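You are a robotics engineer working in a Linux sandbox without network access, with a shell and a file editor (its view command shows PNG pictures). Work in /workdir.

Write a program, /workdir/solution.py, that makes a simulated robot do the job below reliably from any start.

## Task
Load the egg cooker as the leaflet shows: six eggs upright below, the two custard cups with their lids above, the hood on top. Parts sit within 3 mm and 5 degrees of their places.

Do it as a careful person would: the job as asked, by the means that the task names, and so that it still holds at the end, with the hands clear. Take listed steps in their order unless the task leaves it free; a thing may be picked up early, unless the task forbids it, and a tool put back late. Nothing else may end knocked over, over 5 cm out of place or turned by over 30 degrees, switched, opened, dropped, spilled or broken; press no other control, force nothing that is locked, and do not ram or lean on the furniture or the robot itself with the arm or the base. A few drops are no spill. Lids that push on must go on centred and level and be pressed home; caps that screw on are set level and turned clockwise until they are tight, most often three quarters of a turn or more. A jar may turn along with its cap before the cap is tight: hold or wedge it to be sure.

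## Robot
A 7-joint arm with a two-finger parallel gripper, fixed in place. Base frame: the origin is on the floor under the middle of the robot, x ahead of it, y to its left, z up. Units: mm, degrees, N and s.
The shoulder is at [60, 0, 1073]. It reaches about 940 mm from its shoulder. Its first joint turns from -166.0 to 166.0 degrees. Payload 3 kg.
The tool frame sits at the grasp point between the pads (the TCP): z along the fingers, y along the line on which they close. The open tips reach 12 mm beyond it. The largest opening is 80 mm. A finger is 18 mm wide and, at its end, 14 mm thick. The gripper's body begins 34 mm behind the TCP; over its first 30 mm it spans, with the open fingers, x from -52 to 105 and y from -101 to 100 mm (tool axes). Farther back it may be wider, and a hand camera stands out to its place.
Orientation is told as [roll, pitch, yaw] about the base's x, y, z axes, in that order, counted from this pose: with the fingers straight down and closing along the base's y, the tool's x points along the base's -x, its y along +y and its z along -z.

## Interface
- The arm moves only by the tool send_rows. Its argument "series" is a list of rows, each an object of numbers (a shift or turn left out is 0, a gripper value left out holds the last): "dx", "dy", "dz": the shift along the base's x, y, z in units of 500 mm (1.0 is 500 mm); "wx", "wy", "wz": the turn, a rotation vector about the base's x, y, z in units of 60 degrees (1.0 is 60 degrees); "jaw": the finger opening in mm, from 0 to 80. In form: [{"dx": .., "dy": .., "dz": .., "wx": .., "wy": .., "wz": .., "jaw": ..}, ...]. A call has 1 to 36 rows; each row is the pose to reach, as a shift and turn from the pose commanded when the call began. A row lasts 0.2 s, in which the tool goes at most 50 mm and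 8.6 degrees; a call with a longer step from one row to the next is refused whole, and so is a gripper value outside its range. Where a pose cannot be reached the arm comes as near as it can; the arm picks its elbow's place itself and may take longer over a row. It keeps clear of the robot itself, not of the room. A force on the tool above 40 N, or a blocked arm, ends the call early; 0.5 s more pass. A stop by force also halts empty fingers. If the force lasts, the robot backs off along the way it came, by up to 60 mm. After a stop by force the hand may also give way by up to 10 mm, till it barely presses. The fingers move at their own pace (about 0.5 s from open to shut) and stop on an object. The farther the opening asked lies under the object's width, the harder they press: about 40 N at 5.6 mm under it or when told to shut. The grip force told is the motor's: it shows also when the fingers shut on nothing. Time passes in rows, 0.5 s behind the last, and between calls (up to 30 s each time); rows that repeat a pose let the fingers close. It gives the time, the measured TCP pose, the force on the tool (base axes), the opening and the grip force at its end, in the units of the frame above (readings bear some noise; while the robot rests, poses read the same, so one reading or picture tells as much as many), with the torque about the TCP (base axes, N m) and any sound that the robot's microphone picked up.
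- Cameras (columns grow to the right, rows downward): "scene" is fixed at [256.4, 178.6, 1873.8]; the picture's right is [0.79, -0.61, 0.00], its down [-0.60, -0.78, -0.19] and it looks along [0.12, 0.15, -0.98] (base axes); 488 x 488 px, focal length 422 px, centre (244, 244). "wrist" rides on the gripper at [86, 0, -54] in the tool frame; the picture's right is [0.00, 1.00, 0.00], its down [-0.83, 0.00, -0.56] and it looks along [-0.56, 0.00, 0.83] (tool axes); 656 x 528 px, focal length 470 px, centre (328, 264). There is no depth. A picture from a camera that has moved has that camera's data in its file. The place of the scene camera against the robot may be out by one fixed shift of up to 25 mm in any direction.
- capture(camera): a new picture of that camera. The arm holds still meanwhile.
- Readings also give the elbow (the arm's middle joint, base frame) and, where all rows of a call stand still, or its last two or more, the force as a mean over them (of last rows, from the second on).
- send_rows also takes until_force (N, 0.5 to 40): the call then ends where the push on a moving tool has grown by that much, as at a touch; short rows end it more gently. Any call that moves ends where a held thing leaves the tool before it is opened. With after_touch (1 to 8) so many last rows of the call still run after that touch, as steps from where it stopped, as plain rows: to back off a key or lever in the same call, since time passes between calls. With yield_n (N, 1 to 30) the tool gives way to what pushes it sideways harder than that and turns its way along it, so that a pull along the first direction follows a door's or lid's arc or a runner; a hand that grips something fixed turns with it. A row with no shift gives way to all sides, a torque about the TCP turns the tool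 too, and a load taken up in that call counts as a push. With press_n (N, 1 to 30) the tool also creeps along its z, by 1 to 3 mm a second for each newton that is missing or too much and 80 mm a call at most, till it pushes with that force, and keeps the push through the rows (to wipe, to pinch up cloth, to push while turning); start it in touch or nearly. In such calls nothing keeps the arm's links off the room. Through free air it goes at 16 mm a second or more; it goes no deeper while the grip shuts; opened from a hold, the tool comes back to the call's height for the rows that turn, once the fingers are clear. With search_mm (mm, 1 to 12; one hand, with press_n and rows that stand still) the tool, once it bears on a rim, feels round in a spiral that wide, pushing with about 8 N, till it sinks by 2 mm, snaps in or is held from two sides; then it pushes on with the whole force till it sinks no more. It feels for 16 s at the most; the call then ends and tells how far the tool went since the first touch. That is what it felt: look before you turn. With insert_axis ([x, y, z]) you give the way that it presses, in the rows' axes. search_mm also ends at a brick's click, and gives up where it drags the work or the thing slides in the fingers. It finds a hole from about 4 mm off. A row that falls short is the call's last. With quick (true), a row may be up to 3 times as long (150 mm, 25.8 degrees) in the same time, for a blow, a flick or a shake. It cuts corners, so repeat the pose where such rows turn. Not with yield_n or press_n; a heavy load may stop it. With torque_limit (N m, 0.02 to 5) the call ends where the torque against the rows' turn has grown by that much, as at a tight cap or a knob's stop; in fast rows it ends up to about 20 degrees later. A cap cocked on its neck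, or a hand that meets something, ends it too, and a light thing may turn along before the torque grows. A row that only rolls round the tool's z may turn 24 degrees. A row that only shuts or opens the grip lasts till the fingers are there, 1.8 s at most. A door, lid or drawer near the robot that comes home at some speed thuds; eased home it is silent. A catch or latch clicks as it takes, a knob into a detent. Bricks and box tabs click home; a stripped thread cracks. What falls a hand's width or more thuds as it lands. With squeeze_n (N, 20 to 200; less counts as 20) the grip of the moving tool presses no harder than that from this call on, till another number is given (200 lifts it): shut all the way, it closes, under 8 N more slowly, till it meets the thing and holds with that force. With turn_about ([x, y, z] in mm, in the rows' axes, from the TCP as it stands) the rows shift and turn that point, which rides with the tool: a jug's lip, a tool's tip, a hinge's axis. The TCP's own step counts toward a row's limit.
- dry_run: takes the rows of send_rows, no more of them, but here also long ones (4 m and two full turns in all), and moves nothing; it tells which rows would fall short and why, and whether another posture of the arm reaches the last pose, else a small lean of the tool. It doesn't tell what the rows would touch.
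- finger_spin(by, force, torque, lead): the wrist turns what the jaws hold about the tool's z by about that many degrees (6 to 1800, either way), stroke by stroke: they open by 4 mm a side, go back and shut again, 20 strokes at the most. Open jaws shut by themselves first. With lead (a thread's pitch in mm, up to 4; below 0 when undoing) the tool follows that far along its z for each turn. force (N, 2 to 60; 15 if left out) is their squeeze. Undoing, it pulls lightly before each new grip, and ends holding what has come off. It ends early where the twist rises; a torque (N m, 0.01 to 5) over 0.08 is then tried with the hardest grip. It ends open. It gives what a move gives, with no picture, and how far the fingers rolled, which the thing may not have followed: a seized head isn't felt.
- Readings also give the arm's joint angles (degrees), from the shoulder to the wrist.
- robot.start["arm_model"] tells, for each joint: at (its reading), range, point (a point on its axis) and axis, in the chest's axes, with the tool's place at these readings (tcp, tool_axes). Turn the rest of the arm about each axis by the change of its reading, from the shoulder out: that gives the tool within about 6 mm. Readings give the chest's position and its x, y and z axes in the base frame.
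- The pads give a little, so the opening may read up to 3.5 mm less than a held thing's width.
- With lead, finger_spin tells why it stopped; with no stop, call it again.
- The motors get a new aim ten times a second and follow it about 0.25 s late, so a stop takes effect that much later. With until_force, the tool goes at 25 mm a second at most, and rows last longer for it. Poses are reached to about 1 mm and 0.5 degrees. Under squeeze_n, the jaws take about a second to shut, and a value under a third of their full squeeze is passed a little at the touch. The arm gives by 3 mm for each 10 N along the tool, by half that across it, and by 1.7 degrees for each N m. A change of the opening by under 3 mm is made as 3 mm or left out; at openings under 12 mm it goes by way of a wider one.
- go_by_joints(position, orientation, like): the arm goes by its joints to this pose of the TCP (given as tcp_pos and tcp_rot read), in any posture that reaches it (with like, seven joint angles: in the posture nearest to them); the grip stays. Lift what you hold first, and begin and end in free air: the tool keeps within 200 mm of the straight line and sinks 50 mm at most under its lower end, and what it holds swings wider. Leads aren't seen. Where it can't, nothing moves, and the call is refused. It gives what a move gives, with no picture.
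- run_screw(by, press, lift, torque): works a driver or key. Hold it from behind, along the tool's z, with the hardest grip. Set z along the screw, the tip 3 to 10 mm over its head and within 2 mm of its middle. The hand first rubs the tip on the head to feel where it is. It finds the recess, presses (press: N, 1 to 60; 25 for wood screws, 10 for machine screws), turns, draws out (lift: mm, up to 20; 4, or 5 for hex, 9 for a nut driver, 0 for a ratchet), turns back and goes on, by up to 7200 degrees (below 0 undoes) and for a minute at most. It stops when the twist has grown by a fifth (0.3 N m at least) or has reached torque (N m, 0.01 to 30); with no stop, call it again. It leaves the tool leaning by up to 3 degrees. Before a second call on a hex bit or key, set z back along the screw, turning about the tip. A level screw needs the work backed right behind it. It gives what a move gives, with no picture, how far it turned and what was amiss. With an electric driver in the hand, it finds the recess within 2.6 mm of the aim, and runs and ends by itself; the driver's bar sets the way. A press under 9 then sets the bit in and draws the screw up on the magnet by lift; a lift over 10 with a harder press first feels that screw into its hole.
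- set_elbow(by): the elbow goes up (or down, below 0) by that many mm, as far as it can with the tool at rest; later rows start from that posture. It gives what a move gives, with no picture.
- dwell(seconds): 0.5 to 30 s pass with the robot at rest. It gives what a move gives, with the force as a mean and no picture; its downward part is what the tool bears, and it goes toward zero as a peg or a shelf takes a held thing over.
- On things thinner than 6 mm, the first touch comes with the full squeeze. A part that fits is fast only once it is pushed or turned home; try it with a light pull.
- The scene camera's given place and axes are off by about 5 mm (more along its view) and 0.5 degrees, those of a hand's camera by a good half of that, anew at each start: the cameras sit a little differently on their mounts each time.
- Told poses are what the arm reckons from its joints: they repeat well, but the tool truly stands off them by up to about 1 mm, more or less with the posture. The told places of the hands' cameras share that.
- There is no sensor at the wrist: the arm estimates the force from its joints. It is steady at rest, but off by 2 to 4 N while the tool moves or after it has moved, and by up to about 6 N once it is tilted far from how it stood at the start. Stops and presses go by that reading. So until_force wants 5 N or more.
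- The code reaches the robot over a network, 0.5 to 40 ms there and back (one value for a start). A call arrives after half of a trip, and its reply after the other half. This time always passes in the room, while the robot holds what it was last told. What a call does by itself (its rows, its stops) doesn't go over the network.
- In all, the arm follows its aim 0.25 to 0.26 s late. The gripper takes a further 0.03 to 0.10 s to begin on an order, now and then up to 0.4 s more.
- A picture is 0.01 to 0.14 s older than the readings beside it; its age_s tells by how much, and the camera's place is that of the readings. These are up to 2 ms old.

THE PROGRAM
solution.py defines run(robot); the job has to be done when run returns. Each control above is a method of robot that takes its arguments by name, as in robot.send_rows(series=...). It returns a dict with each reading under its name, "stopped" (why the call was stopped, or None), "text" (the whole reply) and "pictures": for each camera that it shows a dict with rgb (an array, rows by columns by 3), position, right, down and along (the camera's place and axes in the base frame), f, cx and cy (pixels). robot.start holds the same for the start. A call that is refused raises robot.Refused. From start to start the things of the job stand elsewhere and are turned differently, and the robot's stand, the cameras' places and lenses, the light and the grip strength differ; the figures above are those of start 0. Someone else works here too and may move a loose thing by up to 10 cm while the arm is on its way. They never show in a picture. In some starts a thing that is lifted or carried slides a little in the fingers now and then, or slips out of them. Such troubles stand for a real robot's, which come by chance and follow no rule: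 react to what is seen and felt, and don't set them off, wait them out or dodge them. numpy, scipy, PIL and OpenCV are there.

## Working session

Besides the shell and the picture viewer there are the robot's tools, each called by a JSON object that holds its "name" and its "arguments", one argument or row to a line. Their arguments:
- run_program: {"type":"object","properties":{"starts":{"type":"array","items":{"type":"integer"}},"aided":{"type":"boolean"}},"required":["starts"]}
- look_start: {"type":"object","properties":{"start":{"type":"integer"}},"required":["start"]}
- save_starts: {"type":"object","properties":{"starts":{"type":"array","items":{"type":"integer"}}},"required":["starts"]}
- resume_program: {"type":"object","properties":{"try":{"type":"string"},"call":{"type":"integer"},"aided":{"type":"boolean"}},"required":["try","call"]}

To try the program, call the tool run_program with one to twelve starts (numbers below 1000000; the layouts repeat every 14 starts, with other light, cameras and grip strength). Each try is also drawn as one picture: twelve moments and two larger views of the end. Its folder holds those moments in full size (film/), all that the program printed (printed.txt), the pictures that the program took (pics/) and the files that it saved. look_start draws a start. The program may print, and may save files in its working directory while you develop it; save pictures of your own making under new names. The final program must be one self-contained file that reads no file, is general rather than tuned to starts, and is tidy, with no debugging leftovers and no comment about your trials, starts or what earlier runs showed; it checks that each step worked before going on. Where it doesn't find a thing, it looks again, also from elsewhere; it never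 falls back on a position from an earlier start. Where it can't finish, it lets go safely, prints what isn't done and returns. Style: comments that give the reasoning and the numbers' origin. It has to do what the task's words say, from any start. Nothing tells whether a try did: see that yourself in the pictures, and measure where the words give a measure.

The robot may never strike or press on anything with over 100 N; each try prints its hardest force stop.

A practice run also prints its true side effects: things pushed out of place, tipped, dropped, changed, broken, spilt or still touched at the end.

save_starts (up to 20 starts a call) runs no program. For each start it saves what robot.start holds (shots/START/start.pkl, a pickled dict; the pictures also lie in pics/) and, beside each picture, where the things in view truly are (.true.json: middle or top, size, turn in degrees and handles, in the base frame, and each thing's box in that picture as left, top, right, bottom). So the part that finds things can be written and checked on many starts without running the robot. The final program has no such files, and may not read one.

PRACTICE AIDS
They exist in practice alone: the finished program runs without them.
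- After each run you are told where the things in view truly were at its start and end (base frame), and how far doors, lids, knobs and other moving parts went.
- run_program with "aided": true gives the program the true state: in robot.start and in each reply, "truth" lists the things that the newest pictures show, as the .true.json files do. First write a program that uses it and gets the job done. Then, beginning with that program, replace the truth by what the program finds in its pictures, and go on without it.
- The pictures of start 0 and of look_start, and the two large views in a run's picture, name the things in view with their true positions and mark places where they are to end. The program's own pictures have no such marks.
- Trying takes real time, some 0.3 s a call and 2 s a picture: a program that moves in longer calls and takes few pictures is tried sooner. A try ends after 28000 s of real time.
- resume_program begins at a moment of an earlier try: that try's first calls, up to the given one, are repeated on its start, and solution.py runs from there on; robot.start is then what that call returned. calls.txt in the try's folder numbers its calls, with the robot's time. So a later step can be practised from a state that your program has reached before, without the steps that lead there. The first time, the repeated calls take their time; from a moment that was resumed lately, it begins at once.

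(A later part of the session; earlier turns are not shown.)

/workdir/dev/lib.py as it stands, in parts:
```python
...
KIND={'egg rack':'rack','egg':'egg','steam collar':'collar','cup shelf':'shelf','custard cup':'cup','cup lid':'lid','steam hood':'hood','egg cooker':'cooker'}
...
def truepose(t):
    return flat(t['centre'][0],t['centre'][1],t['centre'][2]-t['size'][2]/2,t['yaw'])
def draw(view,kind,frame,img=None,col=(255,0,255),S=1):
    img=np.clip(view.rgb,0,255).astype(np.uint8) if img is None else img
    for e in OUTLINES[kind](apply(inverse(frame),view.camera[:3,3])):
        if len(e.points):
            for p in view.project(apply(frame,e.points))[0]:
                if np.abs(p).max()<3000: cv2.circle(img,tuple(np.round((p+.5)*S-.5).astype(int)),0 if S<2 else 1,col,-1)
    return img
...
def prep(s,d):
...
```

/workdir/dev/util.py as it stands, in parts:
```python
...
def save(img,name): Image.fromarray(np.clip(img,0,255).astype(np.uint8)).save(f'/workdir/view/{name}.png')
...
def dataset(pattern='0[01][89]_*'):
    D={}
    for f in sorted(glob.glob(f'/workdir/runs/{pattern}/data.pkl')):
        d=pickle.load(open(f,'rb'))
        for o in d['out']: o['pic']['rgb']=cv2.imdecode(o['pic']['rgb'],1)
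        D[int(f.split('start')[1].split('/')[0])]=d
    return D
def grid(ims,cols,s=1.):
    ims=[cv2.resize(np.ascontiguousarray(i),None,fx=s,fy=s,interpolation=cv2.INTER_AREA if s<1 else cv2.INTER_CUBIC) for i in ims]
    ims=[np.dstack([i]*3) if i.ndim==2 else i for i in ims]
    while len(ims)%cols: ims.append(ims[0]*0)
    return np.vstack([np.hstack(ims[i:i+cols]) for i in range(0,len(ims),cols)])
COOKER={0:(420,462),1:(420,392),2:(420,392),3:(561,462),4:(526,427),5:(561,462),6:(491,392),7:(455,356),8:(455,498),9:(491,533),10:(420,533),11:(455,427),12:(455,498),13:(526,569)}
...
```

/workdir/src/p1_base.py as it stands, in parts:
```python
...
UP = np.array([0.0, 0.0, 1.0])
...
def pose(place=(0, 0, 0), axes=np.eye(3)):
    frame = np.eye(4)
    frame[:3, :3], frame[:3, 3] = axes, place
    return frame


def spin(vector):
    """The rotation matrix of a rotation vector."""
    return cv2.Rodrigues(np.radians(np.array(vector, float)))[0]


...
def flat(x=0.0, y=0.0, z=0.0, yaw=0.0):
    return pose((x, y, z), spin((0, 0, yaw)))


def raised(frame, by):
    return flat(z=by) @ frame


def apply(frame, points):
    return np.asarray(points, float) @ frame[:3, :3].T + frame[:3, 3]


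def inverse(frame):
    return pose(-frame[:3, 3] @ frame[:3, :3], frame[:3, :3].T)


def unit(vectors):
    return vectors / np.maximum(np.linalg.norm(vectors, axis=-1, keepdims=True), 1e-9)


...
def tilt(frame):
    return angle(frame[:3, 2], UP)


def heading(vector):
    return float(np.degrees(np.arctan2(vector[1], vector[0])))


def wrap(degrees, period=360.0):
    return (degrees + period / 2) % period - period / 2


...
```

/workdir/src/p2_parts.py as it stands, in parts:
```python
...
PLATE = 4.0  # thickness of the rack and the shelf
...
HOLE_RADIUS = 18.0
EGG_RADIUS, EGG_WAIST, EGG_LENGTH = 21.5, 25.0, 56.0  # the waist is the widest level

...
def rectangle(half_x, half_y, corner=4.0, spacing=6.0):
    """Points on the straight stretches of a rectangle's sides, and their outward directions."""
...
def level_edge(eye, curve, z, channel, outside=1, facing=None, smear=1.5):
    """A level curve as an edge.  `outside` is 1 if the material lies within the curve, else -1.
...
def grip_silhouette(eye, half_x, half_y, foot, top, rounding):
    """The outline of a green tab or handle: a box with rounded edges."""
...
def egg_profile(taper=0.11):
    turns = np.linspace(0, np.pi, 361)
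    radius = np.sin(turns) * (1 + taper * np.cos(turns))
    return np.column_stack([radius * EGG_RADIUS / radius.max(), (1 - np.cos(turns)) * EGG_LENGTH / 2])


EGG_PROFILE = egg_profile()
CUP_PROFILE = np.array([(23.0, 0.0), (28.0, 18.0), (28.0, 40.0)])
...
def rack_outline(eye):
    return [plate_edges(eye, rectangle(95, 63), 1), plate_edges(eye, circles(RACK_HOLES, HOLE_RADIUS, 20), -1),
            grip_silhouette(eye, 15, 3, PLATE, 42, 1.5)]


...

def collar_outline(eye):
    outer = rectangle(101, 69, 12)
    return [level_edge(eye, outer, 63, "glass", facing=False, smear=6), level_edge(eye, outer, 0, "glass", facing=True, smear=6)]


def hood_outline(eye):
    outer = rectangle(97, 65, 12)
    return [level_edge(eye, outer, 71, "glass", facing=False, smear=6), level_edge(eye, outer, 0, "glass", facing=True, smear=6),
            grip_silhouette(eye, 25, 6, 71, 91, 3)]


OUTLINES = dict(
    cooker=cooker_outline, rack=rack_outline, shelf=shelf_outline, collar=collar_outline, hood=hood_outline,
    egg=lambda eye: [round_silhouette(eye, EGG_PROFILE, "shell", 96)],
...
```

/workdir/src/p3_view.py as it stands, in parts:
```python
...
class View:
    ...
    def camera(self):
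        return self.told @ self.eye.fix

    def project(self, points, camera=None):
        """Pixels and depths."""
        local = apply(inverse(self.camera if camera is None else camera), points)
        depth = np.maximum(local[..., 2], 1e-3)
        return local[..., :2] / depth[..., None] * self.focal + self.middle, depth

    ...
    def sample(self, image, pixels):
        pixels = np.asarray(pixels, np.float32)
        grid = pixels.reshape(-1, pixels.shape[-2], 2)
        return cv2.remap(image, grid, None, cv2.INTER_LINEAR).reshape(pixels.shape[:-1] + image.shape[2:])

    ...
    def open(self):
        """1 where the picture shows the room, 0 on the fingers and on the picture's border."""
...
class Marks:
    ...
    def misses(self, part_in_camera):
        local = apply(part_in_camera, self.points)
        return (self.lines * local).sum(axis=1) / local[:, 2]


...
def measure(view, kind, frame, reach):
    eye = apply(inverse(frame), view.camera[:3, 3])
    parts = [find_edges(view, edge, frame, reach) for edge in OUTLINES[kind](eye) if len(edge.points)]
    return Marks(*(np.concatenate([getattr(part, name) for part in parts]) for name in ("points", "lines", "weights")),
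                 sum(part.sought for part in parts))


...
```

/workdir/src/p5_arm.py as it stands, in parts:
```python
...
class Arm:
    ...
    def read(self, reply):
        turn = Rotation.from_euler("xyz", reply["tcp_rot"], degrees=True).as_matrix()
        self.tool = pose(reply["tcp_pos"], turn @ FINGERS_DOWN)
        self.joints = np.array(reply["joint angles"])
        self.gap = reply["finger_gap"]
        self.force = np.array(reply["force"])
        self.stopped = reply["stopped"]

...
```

View /workdir/view/a.png

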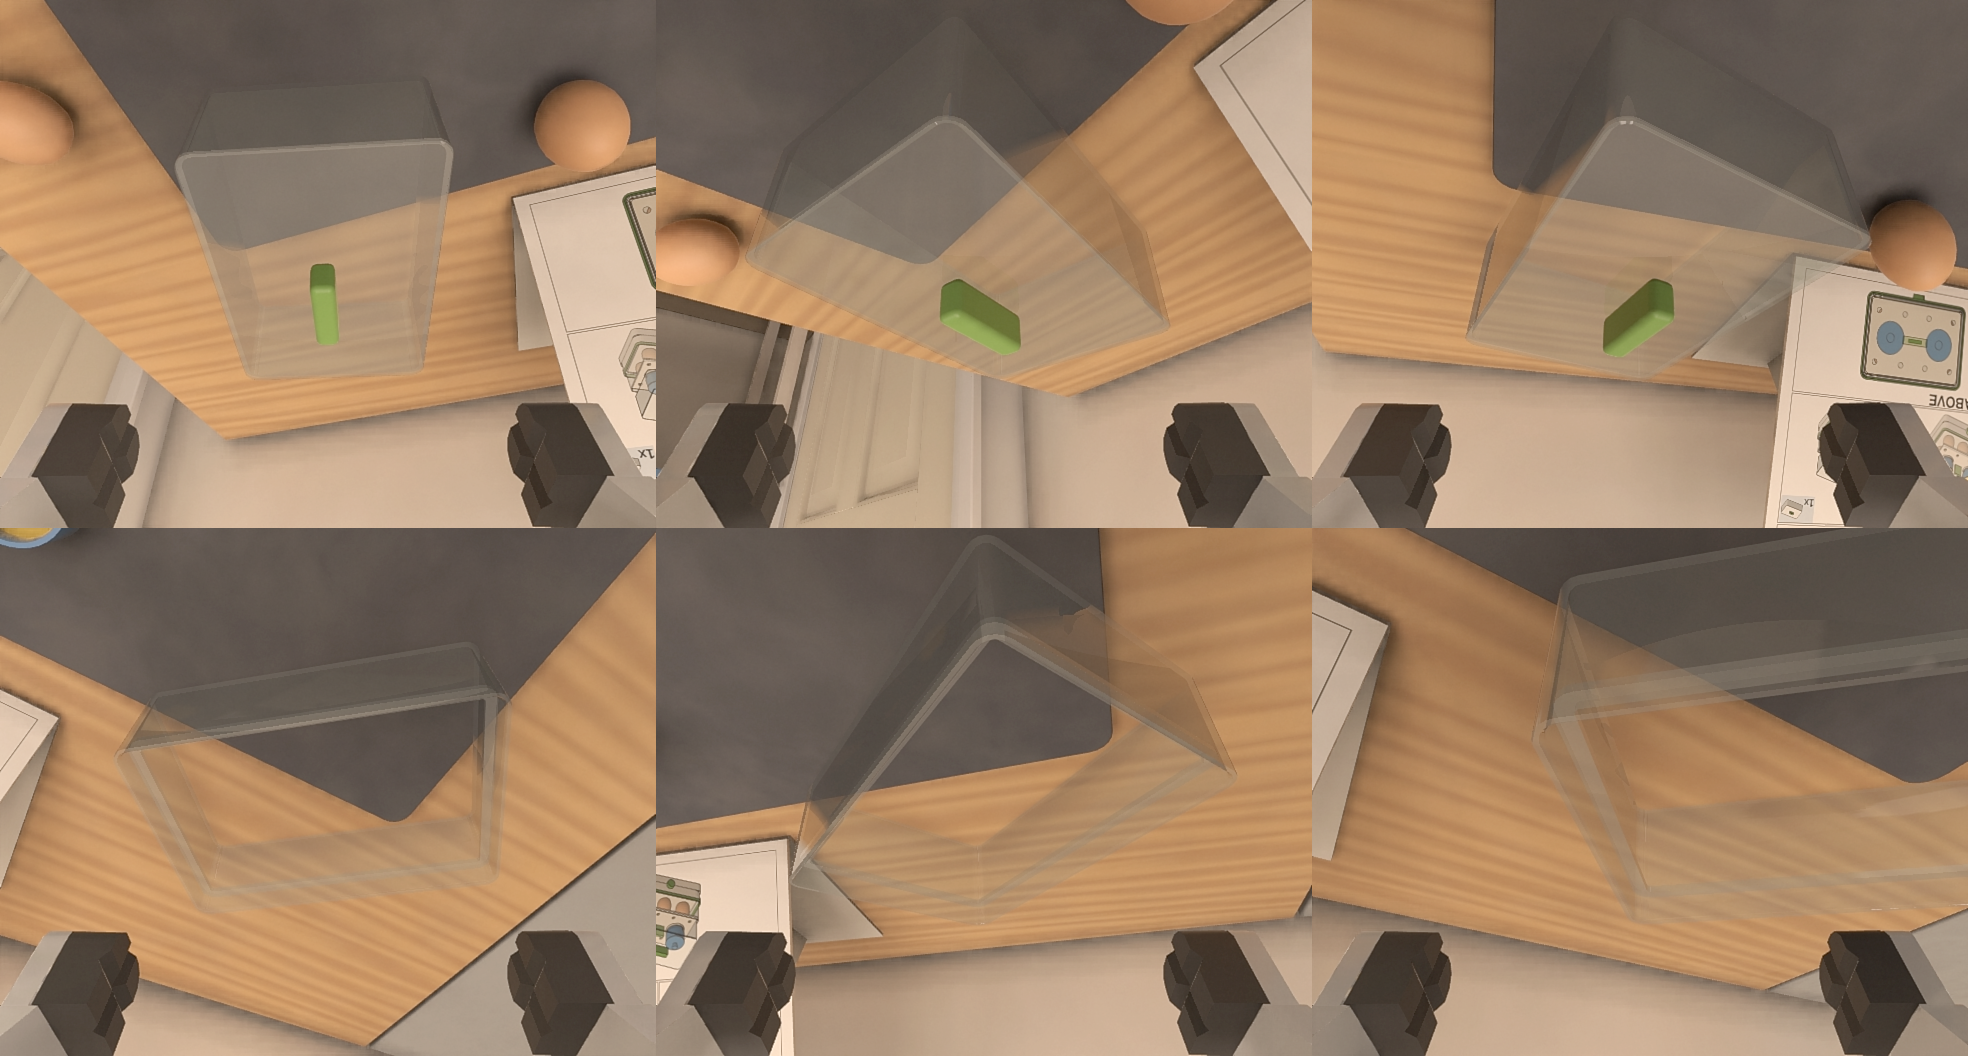

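```bash
cd /workdir/dev; cat > d2.py <<'E'
from lib import *
D=dataset(); acc={}
ds=np.arange(-16,8,.25); zs=np.arange(-8,84,.25)
for s,d in D.items():
    eye,V,ths,r=prep(s,d); dz=ths[1].pose[2,3]-748
    for t in d['things']:
        k=KIND.get(t['name']); vs=[v for v in V if v.tag==(t['name'],t['centre'])]
        if k in('collar','hood') and vs and not t['tilt']:
            f=fit(k,raised(truepose(t),dz),vs,3.,(5,5,.02,.02,.02,3))
            P,N=rectangle(*((101,69) if k=='collar' else (97,65)),16,3.)
            for v in vs:
                e0=apply(inverse(f.pose),v.camera[:3,3])
                for p,n in zip(P,N):
                    G=p+ds[None,:,None]*n+zs[:,None,None]*UP
                    nn=unit(np.cross(np.cross(UP,n),e0-p-[0,0,40]))
                    a=v.project(apply(f.pose,G-.4*nn))[0]; b=v.project(apply(f.pose,G+.4*nn))[0]
                    ok=v.sample(v.open,a)>.99
                    g=np.clip(v.sample(v.glass,a)-v.sample(v.glass,b),-.8,.8)*ok
                    key=(k,(e0-p)@n>0); A=acc.setdefault(key,[0,0]); A[0]=A[0]+g; A[1]=A[1]+ok
ims=[]
for key in sorted(acc):
    m=acc[key][0]/np.maximum(acc[key][1],1); im=np.dstack([128+m*500]*3)[::-1].clip(0,255).astype(np.uint8)
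    im=cv2.resize(im,None,fx=3,fy=3)
    for z in range(0,84,10): y=int((zs[-1]-z)*12); cv2.line(im,(0,y),(12,y),(255,0,0)); cv2.putText(im,str(z),(14,y+4),0,.4,(255,0,0))
    for d_ in range(-15,8,5): x=int((d_-ds[0])*12); im[::6,x]=(0,0,255)
    cv2.putText(im,str(key),(5,15),0,.45,(255,255,0)); ims.append(im)
save(np.hstack(ims),'a')
E
python d2.py
```

```text
(no output)
```

View /workdir/view/a.png

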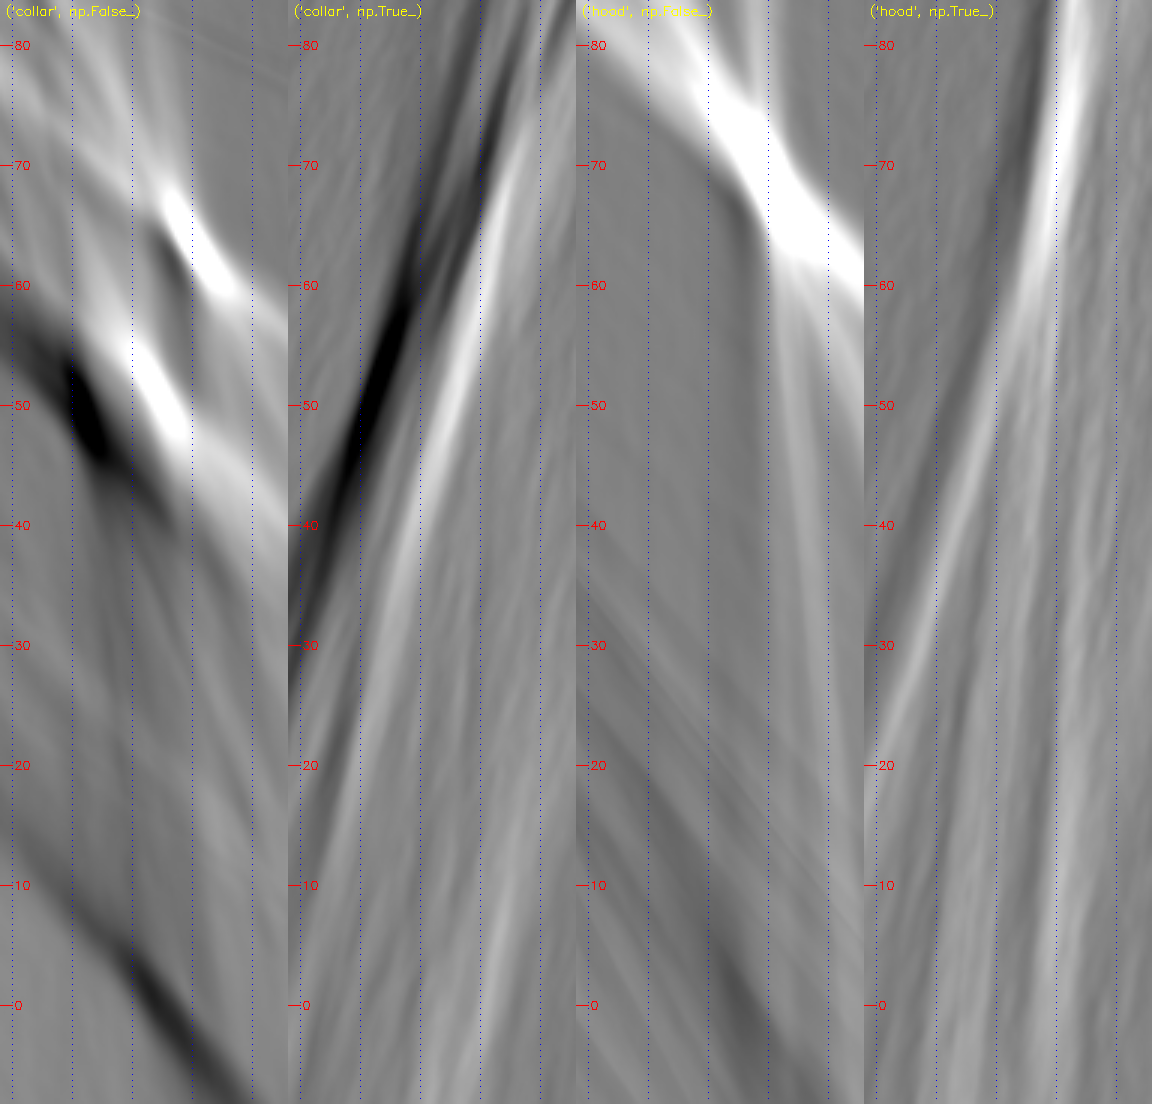

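```bash
cd /workdir; python - <<'E'
s=open('src/p2_parts.py').read()
i=s.index('def collar_outline'); j=s.index('OUTLINES =')
s=s[:i]+'''def collar_outline(eye):
    """A wall 3 mm thick and 63 high, with a ledge 6 mm wide round its inside from 49 to 52 mm."""
    edges = ((0, 63, 1, False), (3, 52, 1, False), (9, 49, -1, False), (3, 0, -1, False),
             (9, 52, -1, True), (3, 49, 1, True), (0, 0, 1, True))
    return [level_edge(eye, rectangle(101 - inset, 69 - inset, 14, 9), z, "glass", outside, facing, 6)
            for inset, z, outside, facing in edges]


def hood_outline(eye):
    return [level_edge(eye, rectangle(96.6, 64.6, 14), 69, "glass", smear=6), grip_silhouette(eye, 25, 6, 70, 91, 3)]


'''+s[j:]
s=s.replace("grip_silhouette(eye, 15, 3, PLATE, 42, 1.5)","grip_silhouette(eye, 14, 3, PLATE, 42, 1.5)")
open('src/p2_parts.py','w').write(s)
E
cd dev; python d1.py egg,cup,lid,hood,collar,rack | grep -v ' z '; python - <<'E'
import pickle,numpy as np
R=pickle.load(open('/tmp/R.pkl','rb'))
for k in('cup','egg','lid'):
    a=np.array(R[(k,0)]); p,n,o=a[:,:3],a[:,3:6],a[:,6]; h=(p*n).sum(1)+o; phi=np.degrees(np.arcsin(n[:,2]))
    print(k)
    for f in range(-44,48,4):
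        m=(phi>=f)&(phi<f+4)
        if m.sum()>15:
            F=np.radians(phi[m].mean()); print('  phi %.1f n %d  res %.2f mad %.2f  h %.2f'%(phi[m].mean(),m.sum(),np.median(o[m]),np.median(abs(o[m]-np.median(o[m]))),np.mean((p*n).sum(1)[m])+np.median(o[m])))
E
```

```text
('rack', 0) 2330 dims [ 0.01  0.04 -0.16] mad 0.13 raw med -0.02 px 0.70
('rack', 1) 1871 dims [ 0.23 -0.26] mad 0.12 raw med 0.16 px 0.70
('rack', 2) 788 dims [-0.29 -0.17  0.08] mad 0.16 raw med -0.22 px 0.60
('collar', 0) 1064 dims [0.07 0.2  0.79] mad 0.26 raw med 0.55 px 0.62
('collar', 1) 919 dims [-0.12 -0.07 -0.27] mad 0.25 raw med -0.19 px 0.63
('collar', 2) 849 dims [0.07 0.11 0.02] mad 0.44 raw med -0.07 px 0.63
('collar', 3) 882 dims [0.08 0.19 0.7 ] mad 0.47 raw med -0.44 px 0.73
('collar', 4) 373 dims [-0.27 -0.32 -1.03] mad 0.26 raw med 0.03 px 0.57
('collar', 5) 335 dims [1.16 1.68 4.6 ] mad 0.59 raw med 0.09 px 0.51
('collar', 6) 326 dims [0.19 0.33 1.41] mad 0.53 raw med -0.08 px 0.60
('hood', 0) 1337 dims [ 0.21  0.41 -0.03] mad 0.29 raw med 0.30 px 0.60
('hood', 1) 360 dims [0.72 0.29 1.65] mad 0.19 raw med 0.85 px 0.52
cup
  phi -24.8 n 135  res -0.89 mad 0.20  h 19.99
  phi -22.2 n 192  res -0.85 mad 0.18  h 20.44
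  phi -18.0 n 164  res -0.49 mad 0.17  h 21.38
  phi -14.2 n 129  res -0.02 mad 0.42  h 22.72
  phi -9.2 n 269  res -0.27 mad 0.49  h 24.50
  phi -6.2 n 313  res -1.22 mad 0.60  h 24.67
  phi -2.0 n 265  res -0.90 mad 0.37  h 26.44
  phi 2.1 n 200  res 0.08 mad 0.15  h 29.53
  phi 6.1 n 202  res 0.05 mad 0.16  h 32.13
  phi 10.1 n 210  res 0.06 mad 0.15  h 34.65
  phi 14.1 n 215  res 0.07 mad 0.15  h 36.98
  phi 18.1 n 252  res 0.08 mad 0.11  h 39.12
  phi 21.7 n 351  res 0.08 mad 0.11  h 40.89
  phi 26.0 n 99  res -0.00 mad 0.10  h 42.69
  phi 30.2 n 132  res -0.01 mad 0.08  h 44.30
  phi 33.7 n 96  res 0.02 mad 0.10  h 45.50
  phi 37.9 n 102  res 0.05 mad 0.11  h 46.71
  phi 42.1 n 145  res 0.05 mad 0.11  h 47.63
  phi 45.6 n 181  res 0.04 mad 0.08  h 48.20
egg
  phi -25.9 n 158  res -0.28 mad 0.14  h 11.25
  phi -22.1 n 97  res -0.24 mad 0.15  h 12.57
  phi -18.0 n 73  res -0.13 mad 0.17  h 14.16
  phi -14.0 n 61  res -0.08 mad 0.17  h 15.71
  phi -9.6 n 270  res -0.14 mad 0.17  h 17.36
  phi -6.1 n 217  res -0.09 mad 0.21  h 18.81
  phi -2.1 n 170  res 0.06 mad 0.22  h 20.67
  phi 2.0 n 162  res 0.00 mad 0.25  h 22.40
  phi 6.0 n 155  res 0.08 mad 0.25  h 24.29
  phi 10.0 n 162  res 0.10 mad 0.19  h 26.18
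  phi 14.0 n 183  res 0.16 mad 0.20  h 28.18
  phi 18.3 n 315  res 0.25 mad 0.16  h 30.41
  phi 21.5 n 67  res 0.35 mad 0.20  h 32.16
  phi 26.0 n 53  res 0.47 mad 0.22  h 34.59
  phi 30.0 n 59  res 0.46 mad 0.16  h 36.71
  phi 34.0 n 63  res 0.60 mad 0.23  h 38.96
  phi 38.1 n 83  res 0.70 mad 0.24  h 41.16
  phi 41.9 n 138  res 0.71 mad 0.29  h 43.08
lid
  phi -24.8 n 131  res -0.09 mad 0.17  h 23.26
  phi -22.3 n 172  res -0.25 mad 0.17  h 23.83
  phi -18.1 n 120  res -0.26 mad 0.17  h 24.96
  phi -13.9 n 94  res -0.27 mad 0.19  h 25.94
  phi -9.0 n 224  res -0.17 mad 0.10  h 27.03
  phi -6.3 n 406  res -0.08 mad 0.15  h 27.58
  phi -2.0 n 266  res 0.04 mad 0.21  h 28.31
  phi 2.0 n 241  res 0.12 mad 0.24  h 28.87
  phi 6.0 n 232  res 0.12 mad 0.25  h 29.29
  phi 10.0 n 240  res 0.10 mad 0.24  h 29.55
  phi 14.0 n 265  res 0.12 mad 0.22  h 29.70
  phi 18.3 n 401  res 0.13 mad 0.15  h 29.70
  phi 21.0 n 218  res 0.20 mad 0.12  h 29.66
  phi 26.1 n 83  res 0.21 mad 0.12  h 29.32
  phi 30.0 n 92  res 0.23 mad 0.11  h 28.91
  phi 34.1 n 118  res 0.26 mad 0.09  h 28.34
  phi 38.3 n 175  res 0.28 mad 0.08  h 27.60
  phi 40.7 n 122  res 0.29 mad 0.11  h 27.11
```

```bash
cd /workdir; sed -i 's/CUP_PROFILE = .*/CUP_PROFILE = np.array([(22.0, 0.0), (26.0, 10.0), (28.0, 40.0)])/; s/LID_PROFILE = .*/LID_PROFILE = np.array([(28.5, 6.2), (28.5, 8.4)])/; s/grip_silhouette(eye, 25, 6, 70, 91, 3)/grip_silhouette(eye, 25, 6, 71, 91, 2)/; s/rectangle(96.6, 64.6, 14), 69/rectangle(97, 65, 14), 68.5/' src/p2_parts.py; cd dev; cat > d3.py <<'E'
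import pickle,numpy as np,sys
R=pickle.load(open('/tmp/R.pkl','rb'))
for k in sys.argv[1].split(','):
    a=np.array(R[(k,0)]); p,n,o=a[:,:3],a[:,3:6],a[:,6]; phi=np.degrees(np.arcsin(n[:,2]))
    print(k,' '.join('%d:%.2f(%.2f)'%(f+4,np.median(o[m]),np.median(abs(o[m]-np.median(o[m])))) for f in range(-32,48,8) for m in [(phi>=f)&(phi<f+8)] if m.sum()>15))
E
for t in 0.08 0.06 0.04; do sed -i "s/def egg_profile(taper=.*)/def egg_profile(taper=$t)/" ../src/p2_parts.py; python d1.py egg >/dev/null; python d3.py egg; done; python d1.py cup,lid,hood | grep -v ' z '; python d3.py cup,lid
```

```text
egg -28:-0.17(0.16) -20:-0.10(0.16) -12:-0.12(0.15) -4:-0.04(0.15) 4:-0.01(0.17) 12:0.01(0.17) 20:0.12(0.18) 28:0.20(0.16) 36:0.46(0.26) 44:0.51(0.33)
egg -28:-0.08(0.16) -20:-0.03(0.16) -12:-0.09(0.15) -4:-0.04(0.14) 4:-0.04(0.14) 12:-0.05(0.15) 20:0.03(0.18) 28:0.06(0.20) 36:0.35(0.28) 44:0.41(0.32)
egg -28:0.01(0.16) -20:0.05(0.15) -12:-0.07(0.16) -4:-0.05(0.13) 4:-0.06(0.13) 12:-0.11(0.15) 20:-0.06(0.17) 28:-0.08(0.23) 36:0.21(0.26) 44:0.30(0.33)
('hood', 0) 1374 dims [-0.02  0.1   0.06] mad 0.23 raw med 0.08 px 0.60
('hood', 1) 375 dims [0.3  0.33 0.44] mad 0.17 raw med 0.46 px 0.52
cup -28:-0.06(0.18) -20:-0.09(0.14) -12:0.32(0.28) -4:0.05(0.37) 4:0.06(0.10) 12:0.09(0.11) 20:0.13(0.11) 28:0.05(0.09) 36:0.10(0.10) 44:0.10(0.10)
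lid -28:-0.09(0.17) -20:-0.25(0.16) -12:-0.22(0.13) -4:-0.06(0.16) 4:0.06(0.22) 12:0.04(0.20) 20:0.07(0.13) 28:0.07(0.11) 36:0.07(0.08) 44:0.06(0.11)
```

```bash
cd /workdir; sed -i "s/def egg_profile(taper=.*)/def egg_profile(taper=0.05)/; s/EGG_RADIUS, EGG_WAIST, EGG_LENGTH = 21.5, 25.0/EGG_RADIUS, EGG_WAIST, EGG_LENGTH = 21.5, 26.5/" src/p2_parts.py; cd dev; cat > e1.py <<'E'
from lib import *
D=dataset(); ims=[]; allp=[]
def cost(f,vs):
    r=np.concatenate([(lambda m:m.misses(inverse(v.camera)@f.pose))(measure(v,'egg',f.pose,1.5)) for v in vs]); return np.mean(np.minimum(r**2,1))**.5
for s,d in D.items():
    eggs=[t for t in d['things'] if t['name']=='egg' and t['tilt']]
    if not eggs: continue
    eye,V,ths,r=prep(s,d)
    for t in eggs:
        vs=[v for v in V if v.tag==(t['name'],t['centre'])]
        if not vs: continue
        out=[]
        for h in range(0,360,45):
            g=pose(t['centre'],spin((0,0,h))@spin((0,90,0)))@flat(z=-28)
            f=fit('egg',g,vs,6.,(10,10,3,30,30,60)); out.append((f.score,cost(f,vs),heading(f.pose[:3,2]),tilt(f.pose),f))
        b=max(out,key=lambda o:o[0]-o[1]); o=max([o for o in out if abs(wrap(o[2]-b[2]))>120],key=lambda o:o[0]-o[1])
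        print(s,len(vs),t['yaw'],t['tilt'],np.array(b[:4]),np.array(o[:4]),apply(b[4].pose,(0,0,28))-t['centre'])
        for v in vs:
            m=measure(v,'egg',b[4].pose,1.5); loc=apply(inverse(v.camera)@b[4].pose,m.points)
            allp.append(np.column_stack([m.points[:,2],-m.misses(inverse(v.camera)@b[4].pose)*loc[:,2]/v.focal]))
        v=vs[-1]; c=v.project(np.array(t['centre']))[0].astype(int); im=cv2.getRectSubPix(draw(v,'egg',b[4].pose),(220,220),tuple(map(float,c))); ims.append(im)
a=np.vstack(allp); print(' '.join('%d:%.2f'%(z,np.median(a[(a[:,0]>=z)&(a[:,0]<z+4),1])) for z in range(0,56,4)))
save(grid(ims,7),'a')
E
python e1.py
```

```text
1 2 31.0 90 [  0.56   0.59 -56.76  93.58] [  0.43   0.82 116.42  87.76] [-0.13 -1.77  0.89]
12 2 4.0 98 [  0.56   0.59 -80.12  94.87] [  0.44   0.82 112.91  73.63] [ 2.21 -0.87 -1.33]
12 2 49.0 88 [  0.56   0.71 -46.78  92.77] [  0.51   0.85 125.49  87.54] [ 1.67 -1.12  0.26]
2 2 80.0 110 [  0.82   0.57  -5.89 105.63] [  0.64   0.73 173.73  74.73] [-0.78  1.47 -0.84]
2 2 -121.0 85 [  0.6    0.75 -29.28  82.68] [  0.52   0.87 154.95 104.16] [-0.35  0.76 -0.24]
4 2 178.0 87 [  0.65   0.75 -78.04  92.41] [  0.51   0.84 102.06  87.19] [0.17 0.49 0.24]
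7 2 55.0 85 [  0.79   0.67 -30.01  82.06] [  0.56   0.8  153.65 101.03] [ 0.53 -1.26  0.04]
17 2 84.0 90 [  0.53   0.61 -11.22  78.71] [  0.41   0.8  170.38  96.59] [-1.55 -1.75 -0.26]
17 2 -168.0 93 [  0.65   0.71 -77.81  97.2 ] [  0.53   0.77 101.55  80.71] [-0.3  -1.72  1.8 ]
20 2 -166.0 85 [  0.72   0.66 -69.77  88.85] [  0.53   0.8  114.05  89.97] [ 0.73  0.19 -0.01]
22 2 36.0 87 [  0.84   0.71 -43.71  87.06] [  0.58   0.78 132.72 102.09] [0.41 0.24 1.56]
22 2 -139.0 87 [  0.82   0.71 -45.59  87.74] [  0.65   0.82 130.9   92.72] [ 0.89 -0.12  2.11]
23 2 27.0 84 [  0.53   0.76 -64.49  89.26] [  0.45   0.76 115.48  86.29] [-1.07  0.97  0.48]
24 2 -155.0 85 [  0.8    0.7  -41.93  89.15] [  0.54   0.84 129.75  89.63] [-0.71  0.23 -0.05]
25 2 -95.0 98 [  0.5    0.79 -34.39  94.11] [  0.43   0.78 150.52  90.97] [ 1.6  -0.39  0.12]
0:0.07 4:0.30 8:0.00 12:-0.09 16:-0.06 20:-0.23 24:-0.19 28:-0.18 32:-0.24 36:-0.17 40:-0.20 44:-0.15 48:-0.07 52:0.14
```

View /workdir/view/a.png

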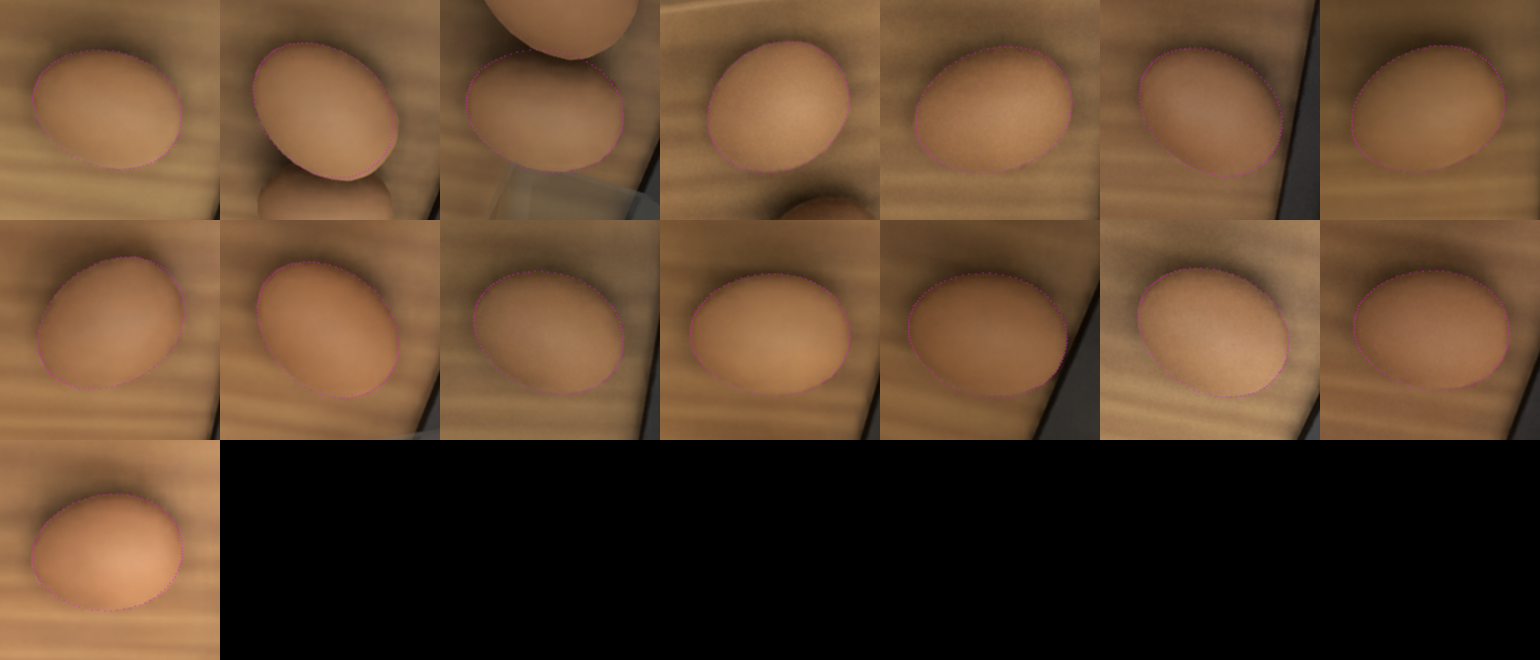

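```bash
cd /workdir; python - <<'E'
s=open('src/p2_parts.py').read()
i=s.index('def egg_profile'); j=s.index('EGG_PROFILE =')
s=s[:i]+'''def egg_profile():
    """Two half ellipsoids that meet at the waist; the longer one is the narrow end."""
    turns = np.linspace(0, np.pi, 361)
    half_length = np.where(turns < np.pi / 2, EGG_WAIST, EGG_LENGTH - EGG_WAIST)
    return np.column_stack([EGG_RADIUS * np.sin(turns), EGG_WAIST - half_length * np.cos(turns)])


'''+s[j:]
s=s.replace("21.5, 26.5, 56.0","21.5, 25.0, 56.0").replace("grip_silhouette(eye, 25, 6, 71, 91, 2)","grip_silhouette(eye, 25, 6, 70.5, 91, 1.5)")
open('src/p2_parts.py','w').write(s)
E
cd dev; python d1.py egg,hood | grep hood; python d3.py egg; python e1.py
```

```text
('hood', 0) 1375 dims [-0.01  0.12  0.  ] mad 0.24 raw med 0.08 px 0.60
('hood', 1) 423 dims [0.15 0.24 0.13] mad 0.18 raw med 0.29 px 0.52
egg -28:-0.12(0.16) -20:-0.10(0.17) -12:-0.16(0.16) -4:-0.07(0.16) 4:0.02(0.18) 12:0.02(0.17) 20:0.04(0.18) 28:0.03(0.18) 36:0.24(0.25) 44:0.27(0.33)
1 2 31.0 90 [  0.56   0.59 -56.47  93.71] [  0.34   0.74 150.89  48.32] [-0.03 -1.8   0.72]
12 2 4.0 98 [  0.58   0.65 -75.23 104.27] [ 0.38  0.76 98.04 89.2 ] [ 1.38 -1.41  0.63]
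12 2 49.0 88 [  0.61   0.7  -46.39  90.68] [  0.49   0.87 124.49  87.57] [ 1.57 -1.28  0.39]
2 2 80.0 110 [  0.84   0.58  -5.77 105.29] [  0.65   0.75 179.85  75.13] [-0.6   1.52 -0.91]
2 2 -121.0 85 [  0.59   0.78 -28.73  84.98] [  0.52   0.9  156.21 105.61] [-0.28  0.66 -0.04]
4 2 178.0 87 [  0.66   0.71 -77.95  91.74] [  0.49   0.83 100.09  87.3 ] [0.21 0.46 0.11]
7 2 55.0 85 [  0.79   0.69 -30.35  82.16] [  0.5    0.82 151.32 106.39] [ 0.64 -1.31  0.06]
17 2 84.0 90 [ 0.54  0.71 -8.06 83.66] [   0.42    0.86 -179.62   96.14] [-0.86 -1.86 -0.24]
17 2 -168.0 93 [  0.7    0.7  -77.62  96.32] [  0.54   0.79 100.1   80.66] [-0.33 -1.8   1.74]
20 2 -166.0 85 [  0.76   0.66 -69.03  88.96] [  0.48   0.81 107.24  89.74] [ 0.78  0.15 -0.15]
22 2 36.0 87 [  0.84   0.68 -43.46  87.38] [  0.51   0.84 137.24  98.46] [0.54 0.2  1.37]
22 2 -139.0 87 [  0.81   0.7  -45.4   88.1 ] [  0.57   0.84 130.18  92.74] [ 0.93 -0.16  2.07]
23 2 27.0 84 [  0.55   0.75 -62.72  90.11] [  0.44   0.77 113.49  86.31] [-1.12  0.74  0.37]
24 2 -155.0 85 [  0.8    0.68 -44.15  87.07] [  0.51   0.83 129.64  87.89] [-0.59  0.26 -0.21]
25 2 -95.0 98 [  0.51   0.76 -35.31  93.19] [  0.44   0.82 152.96  89.91] [ 1.72 -0.3   0.03]
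0:0.09 4:0.26 8:-0.11 12:-0.25 16:-0.24 20:-0.38 24:-0.16 28:-0.14 32:-0.09 36:-0.01 40:-0.11 44:-0.11 48:-0.10 52:0.08
```

```bash
cd /workdir/dev; python - <<'E'
from lib import *
D=dataset(); ims=[]
for s in (1,2,4,7,12,19,22,25):
    eye,V,ths,r=prep(s,D[s]); C=flat(*COOKER[s%14],0,-45)@flat(0,4)
    u,v=np.meshgrid(np.arange(-700,700,2.),np.arange(450,-350,-2.)); G=apply(C,np.dstack([u,v,u*0+740]))
    best=np.full(u.shape,1e9); out=np.zeros(u.shape+(3,))
    for w in V:
        if w.tag!='fan': continue
        px,dep=w.project(G); px=np.clip(px,-5,2000); ok=w.sample(w.open,px)>.99; c=np.where(ok,np.linalg.norm(G-w.camera[:3,3],axis=2),1e9)
        m=c<best; out[m]=w.sample(w.rgb,px)[m]; best=np.minimum(best,c)
    out=(255*(out/255)**.7).astype(np.uint8); out[225,::4]=255; out[::4,350]=255; cv2.putText(out,str(s),(5,20),0,.7,(255,255,0)); ims.append(out)
save(grid(ims,2,1),'a')
E
```

```text
(no output)
```

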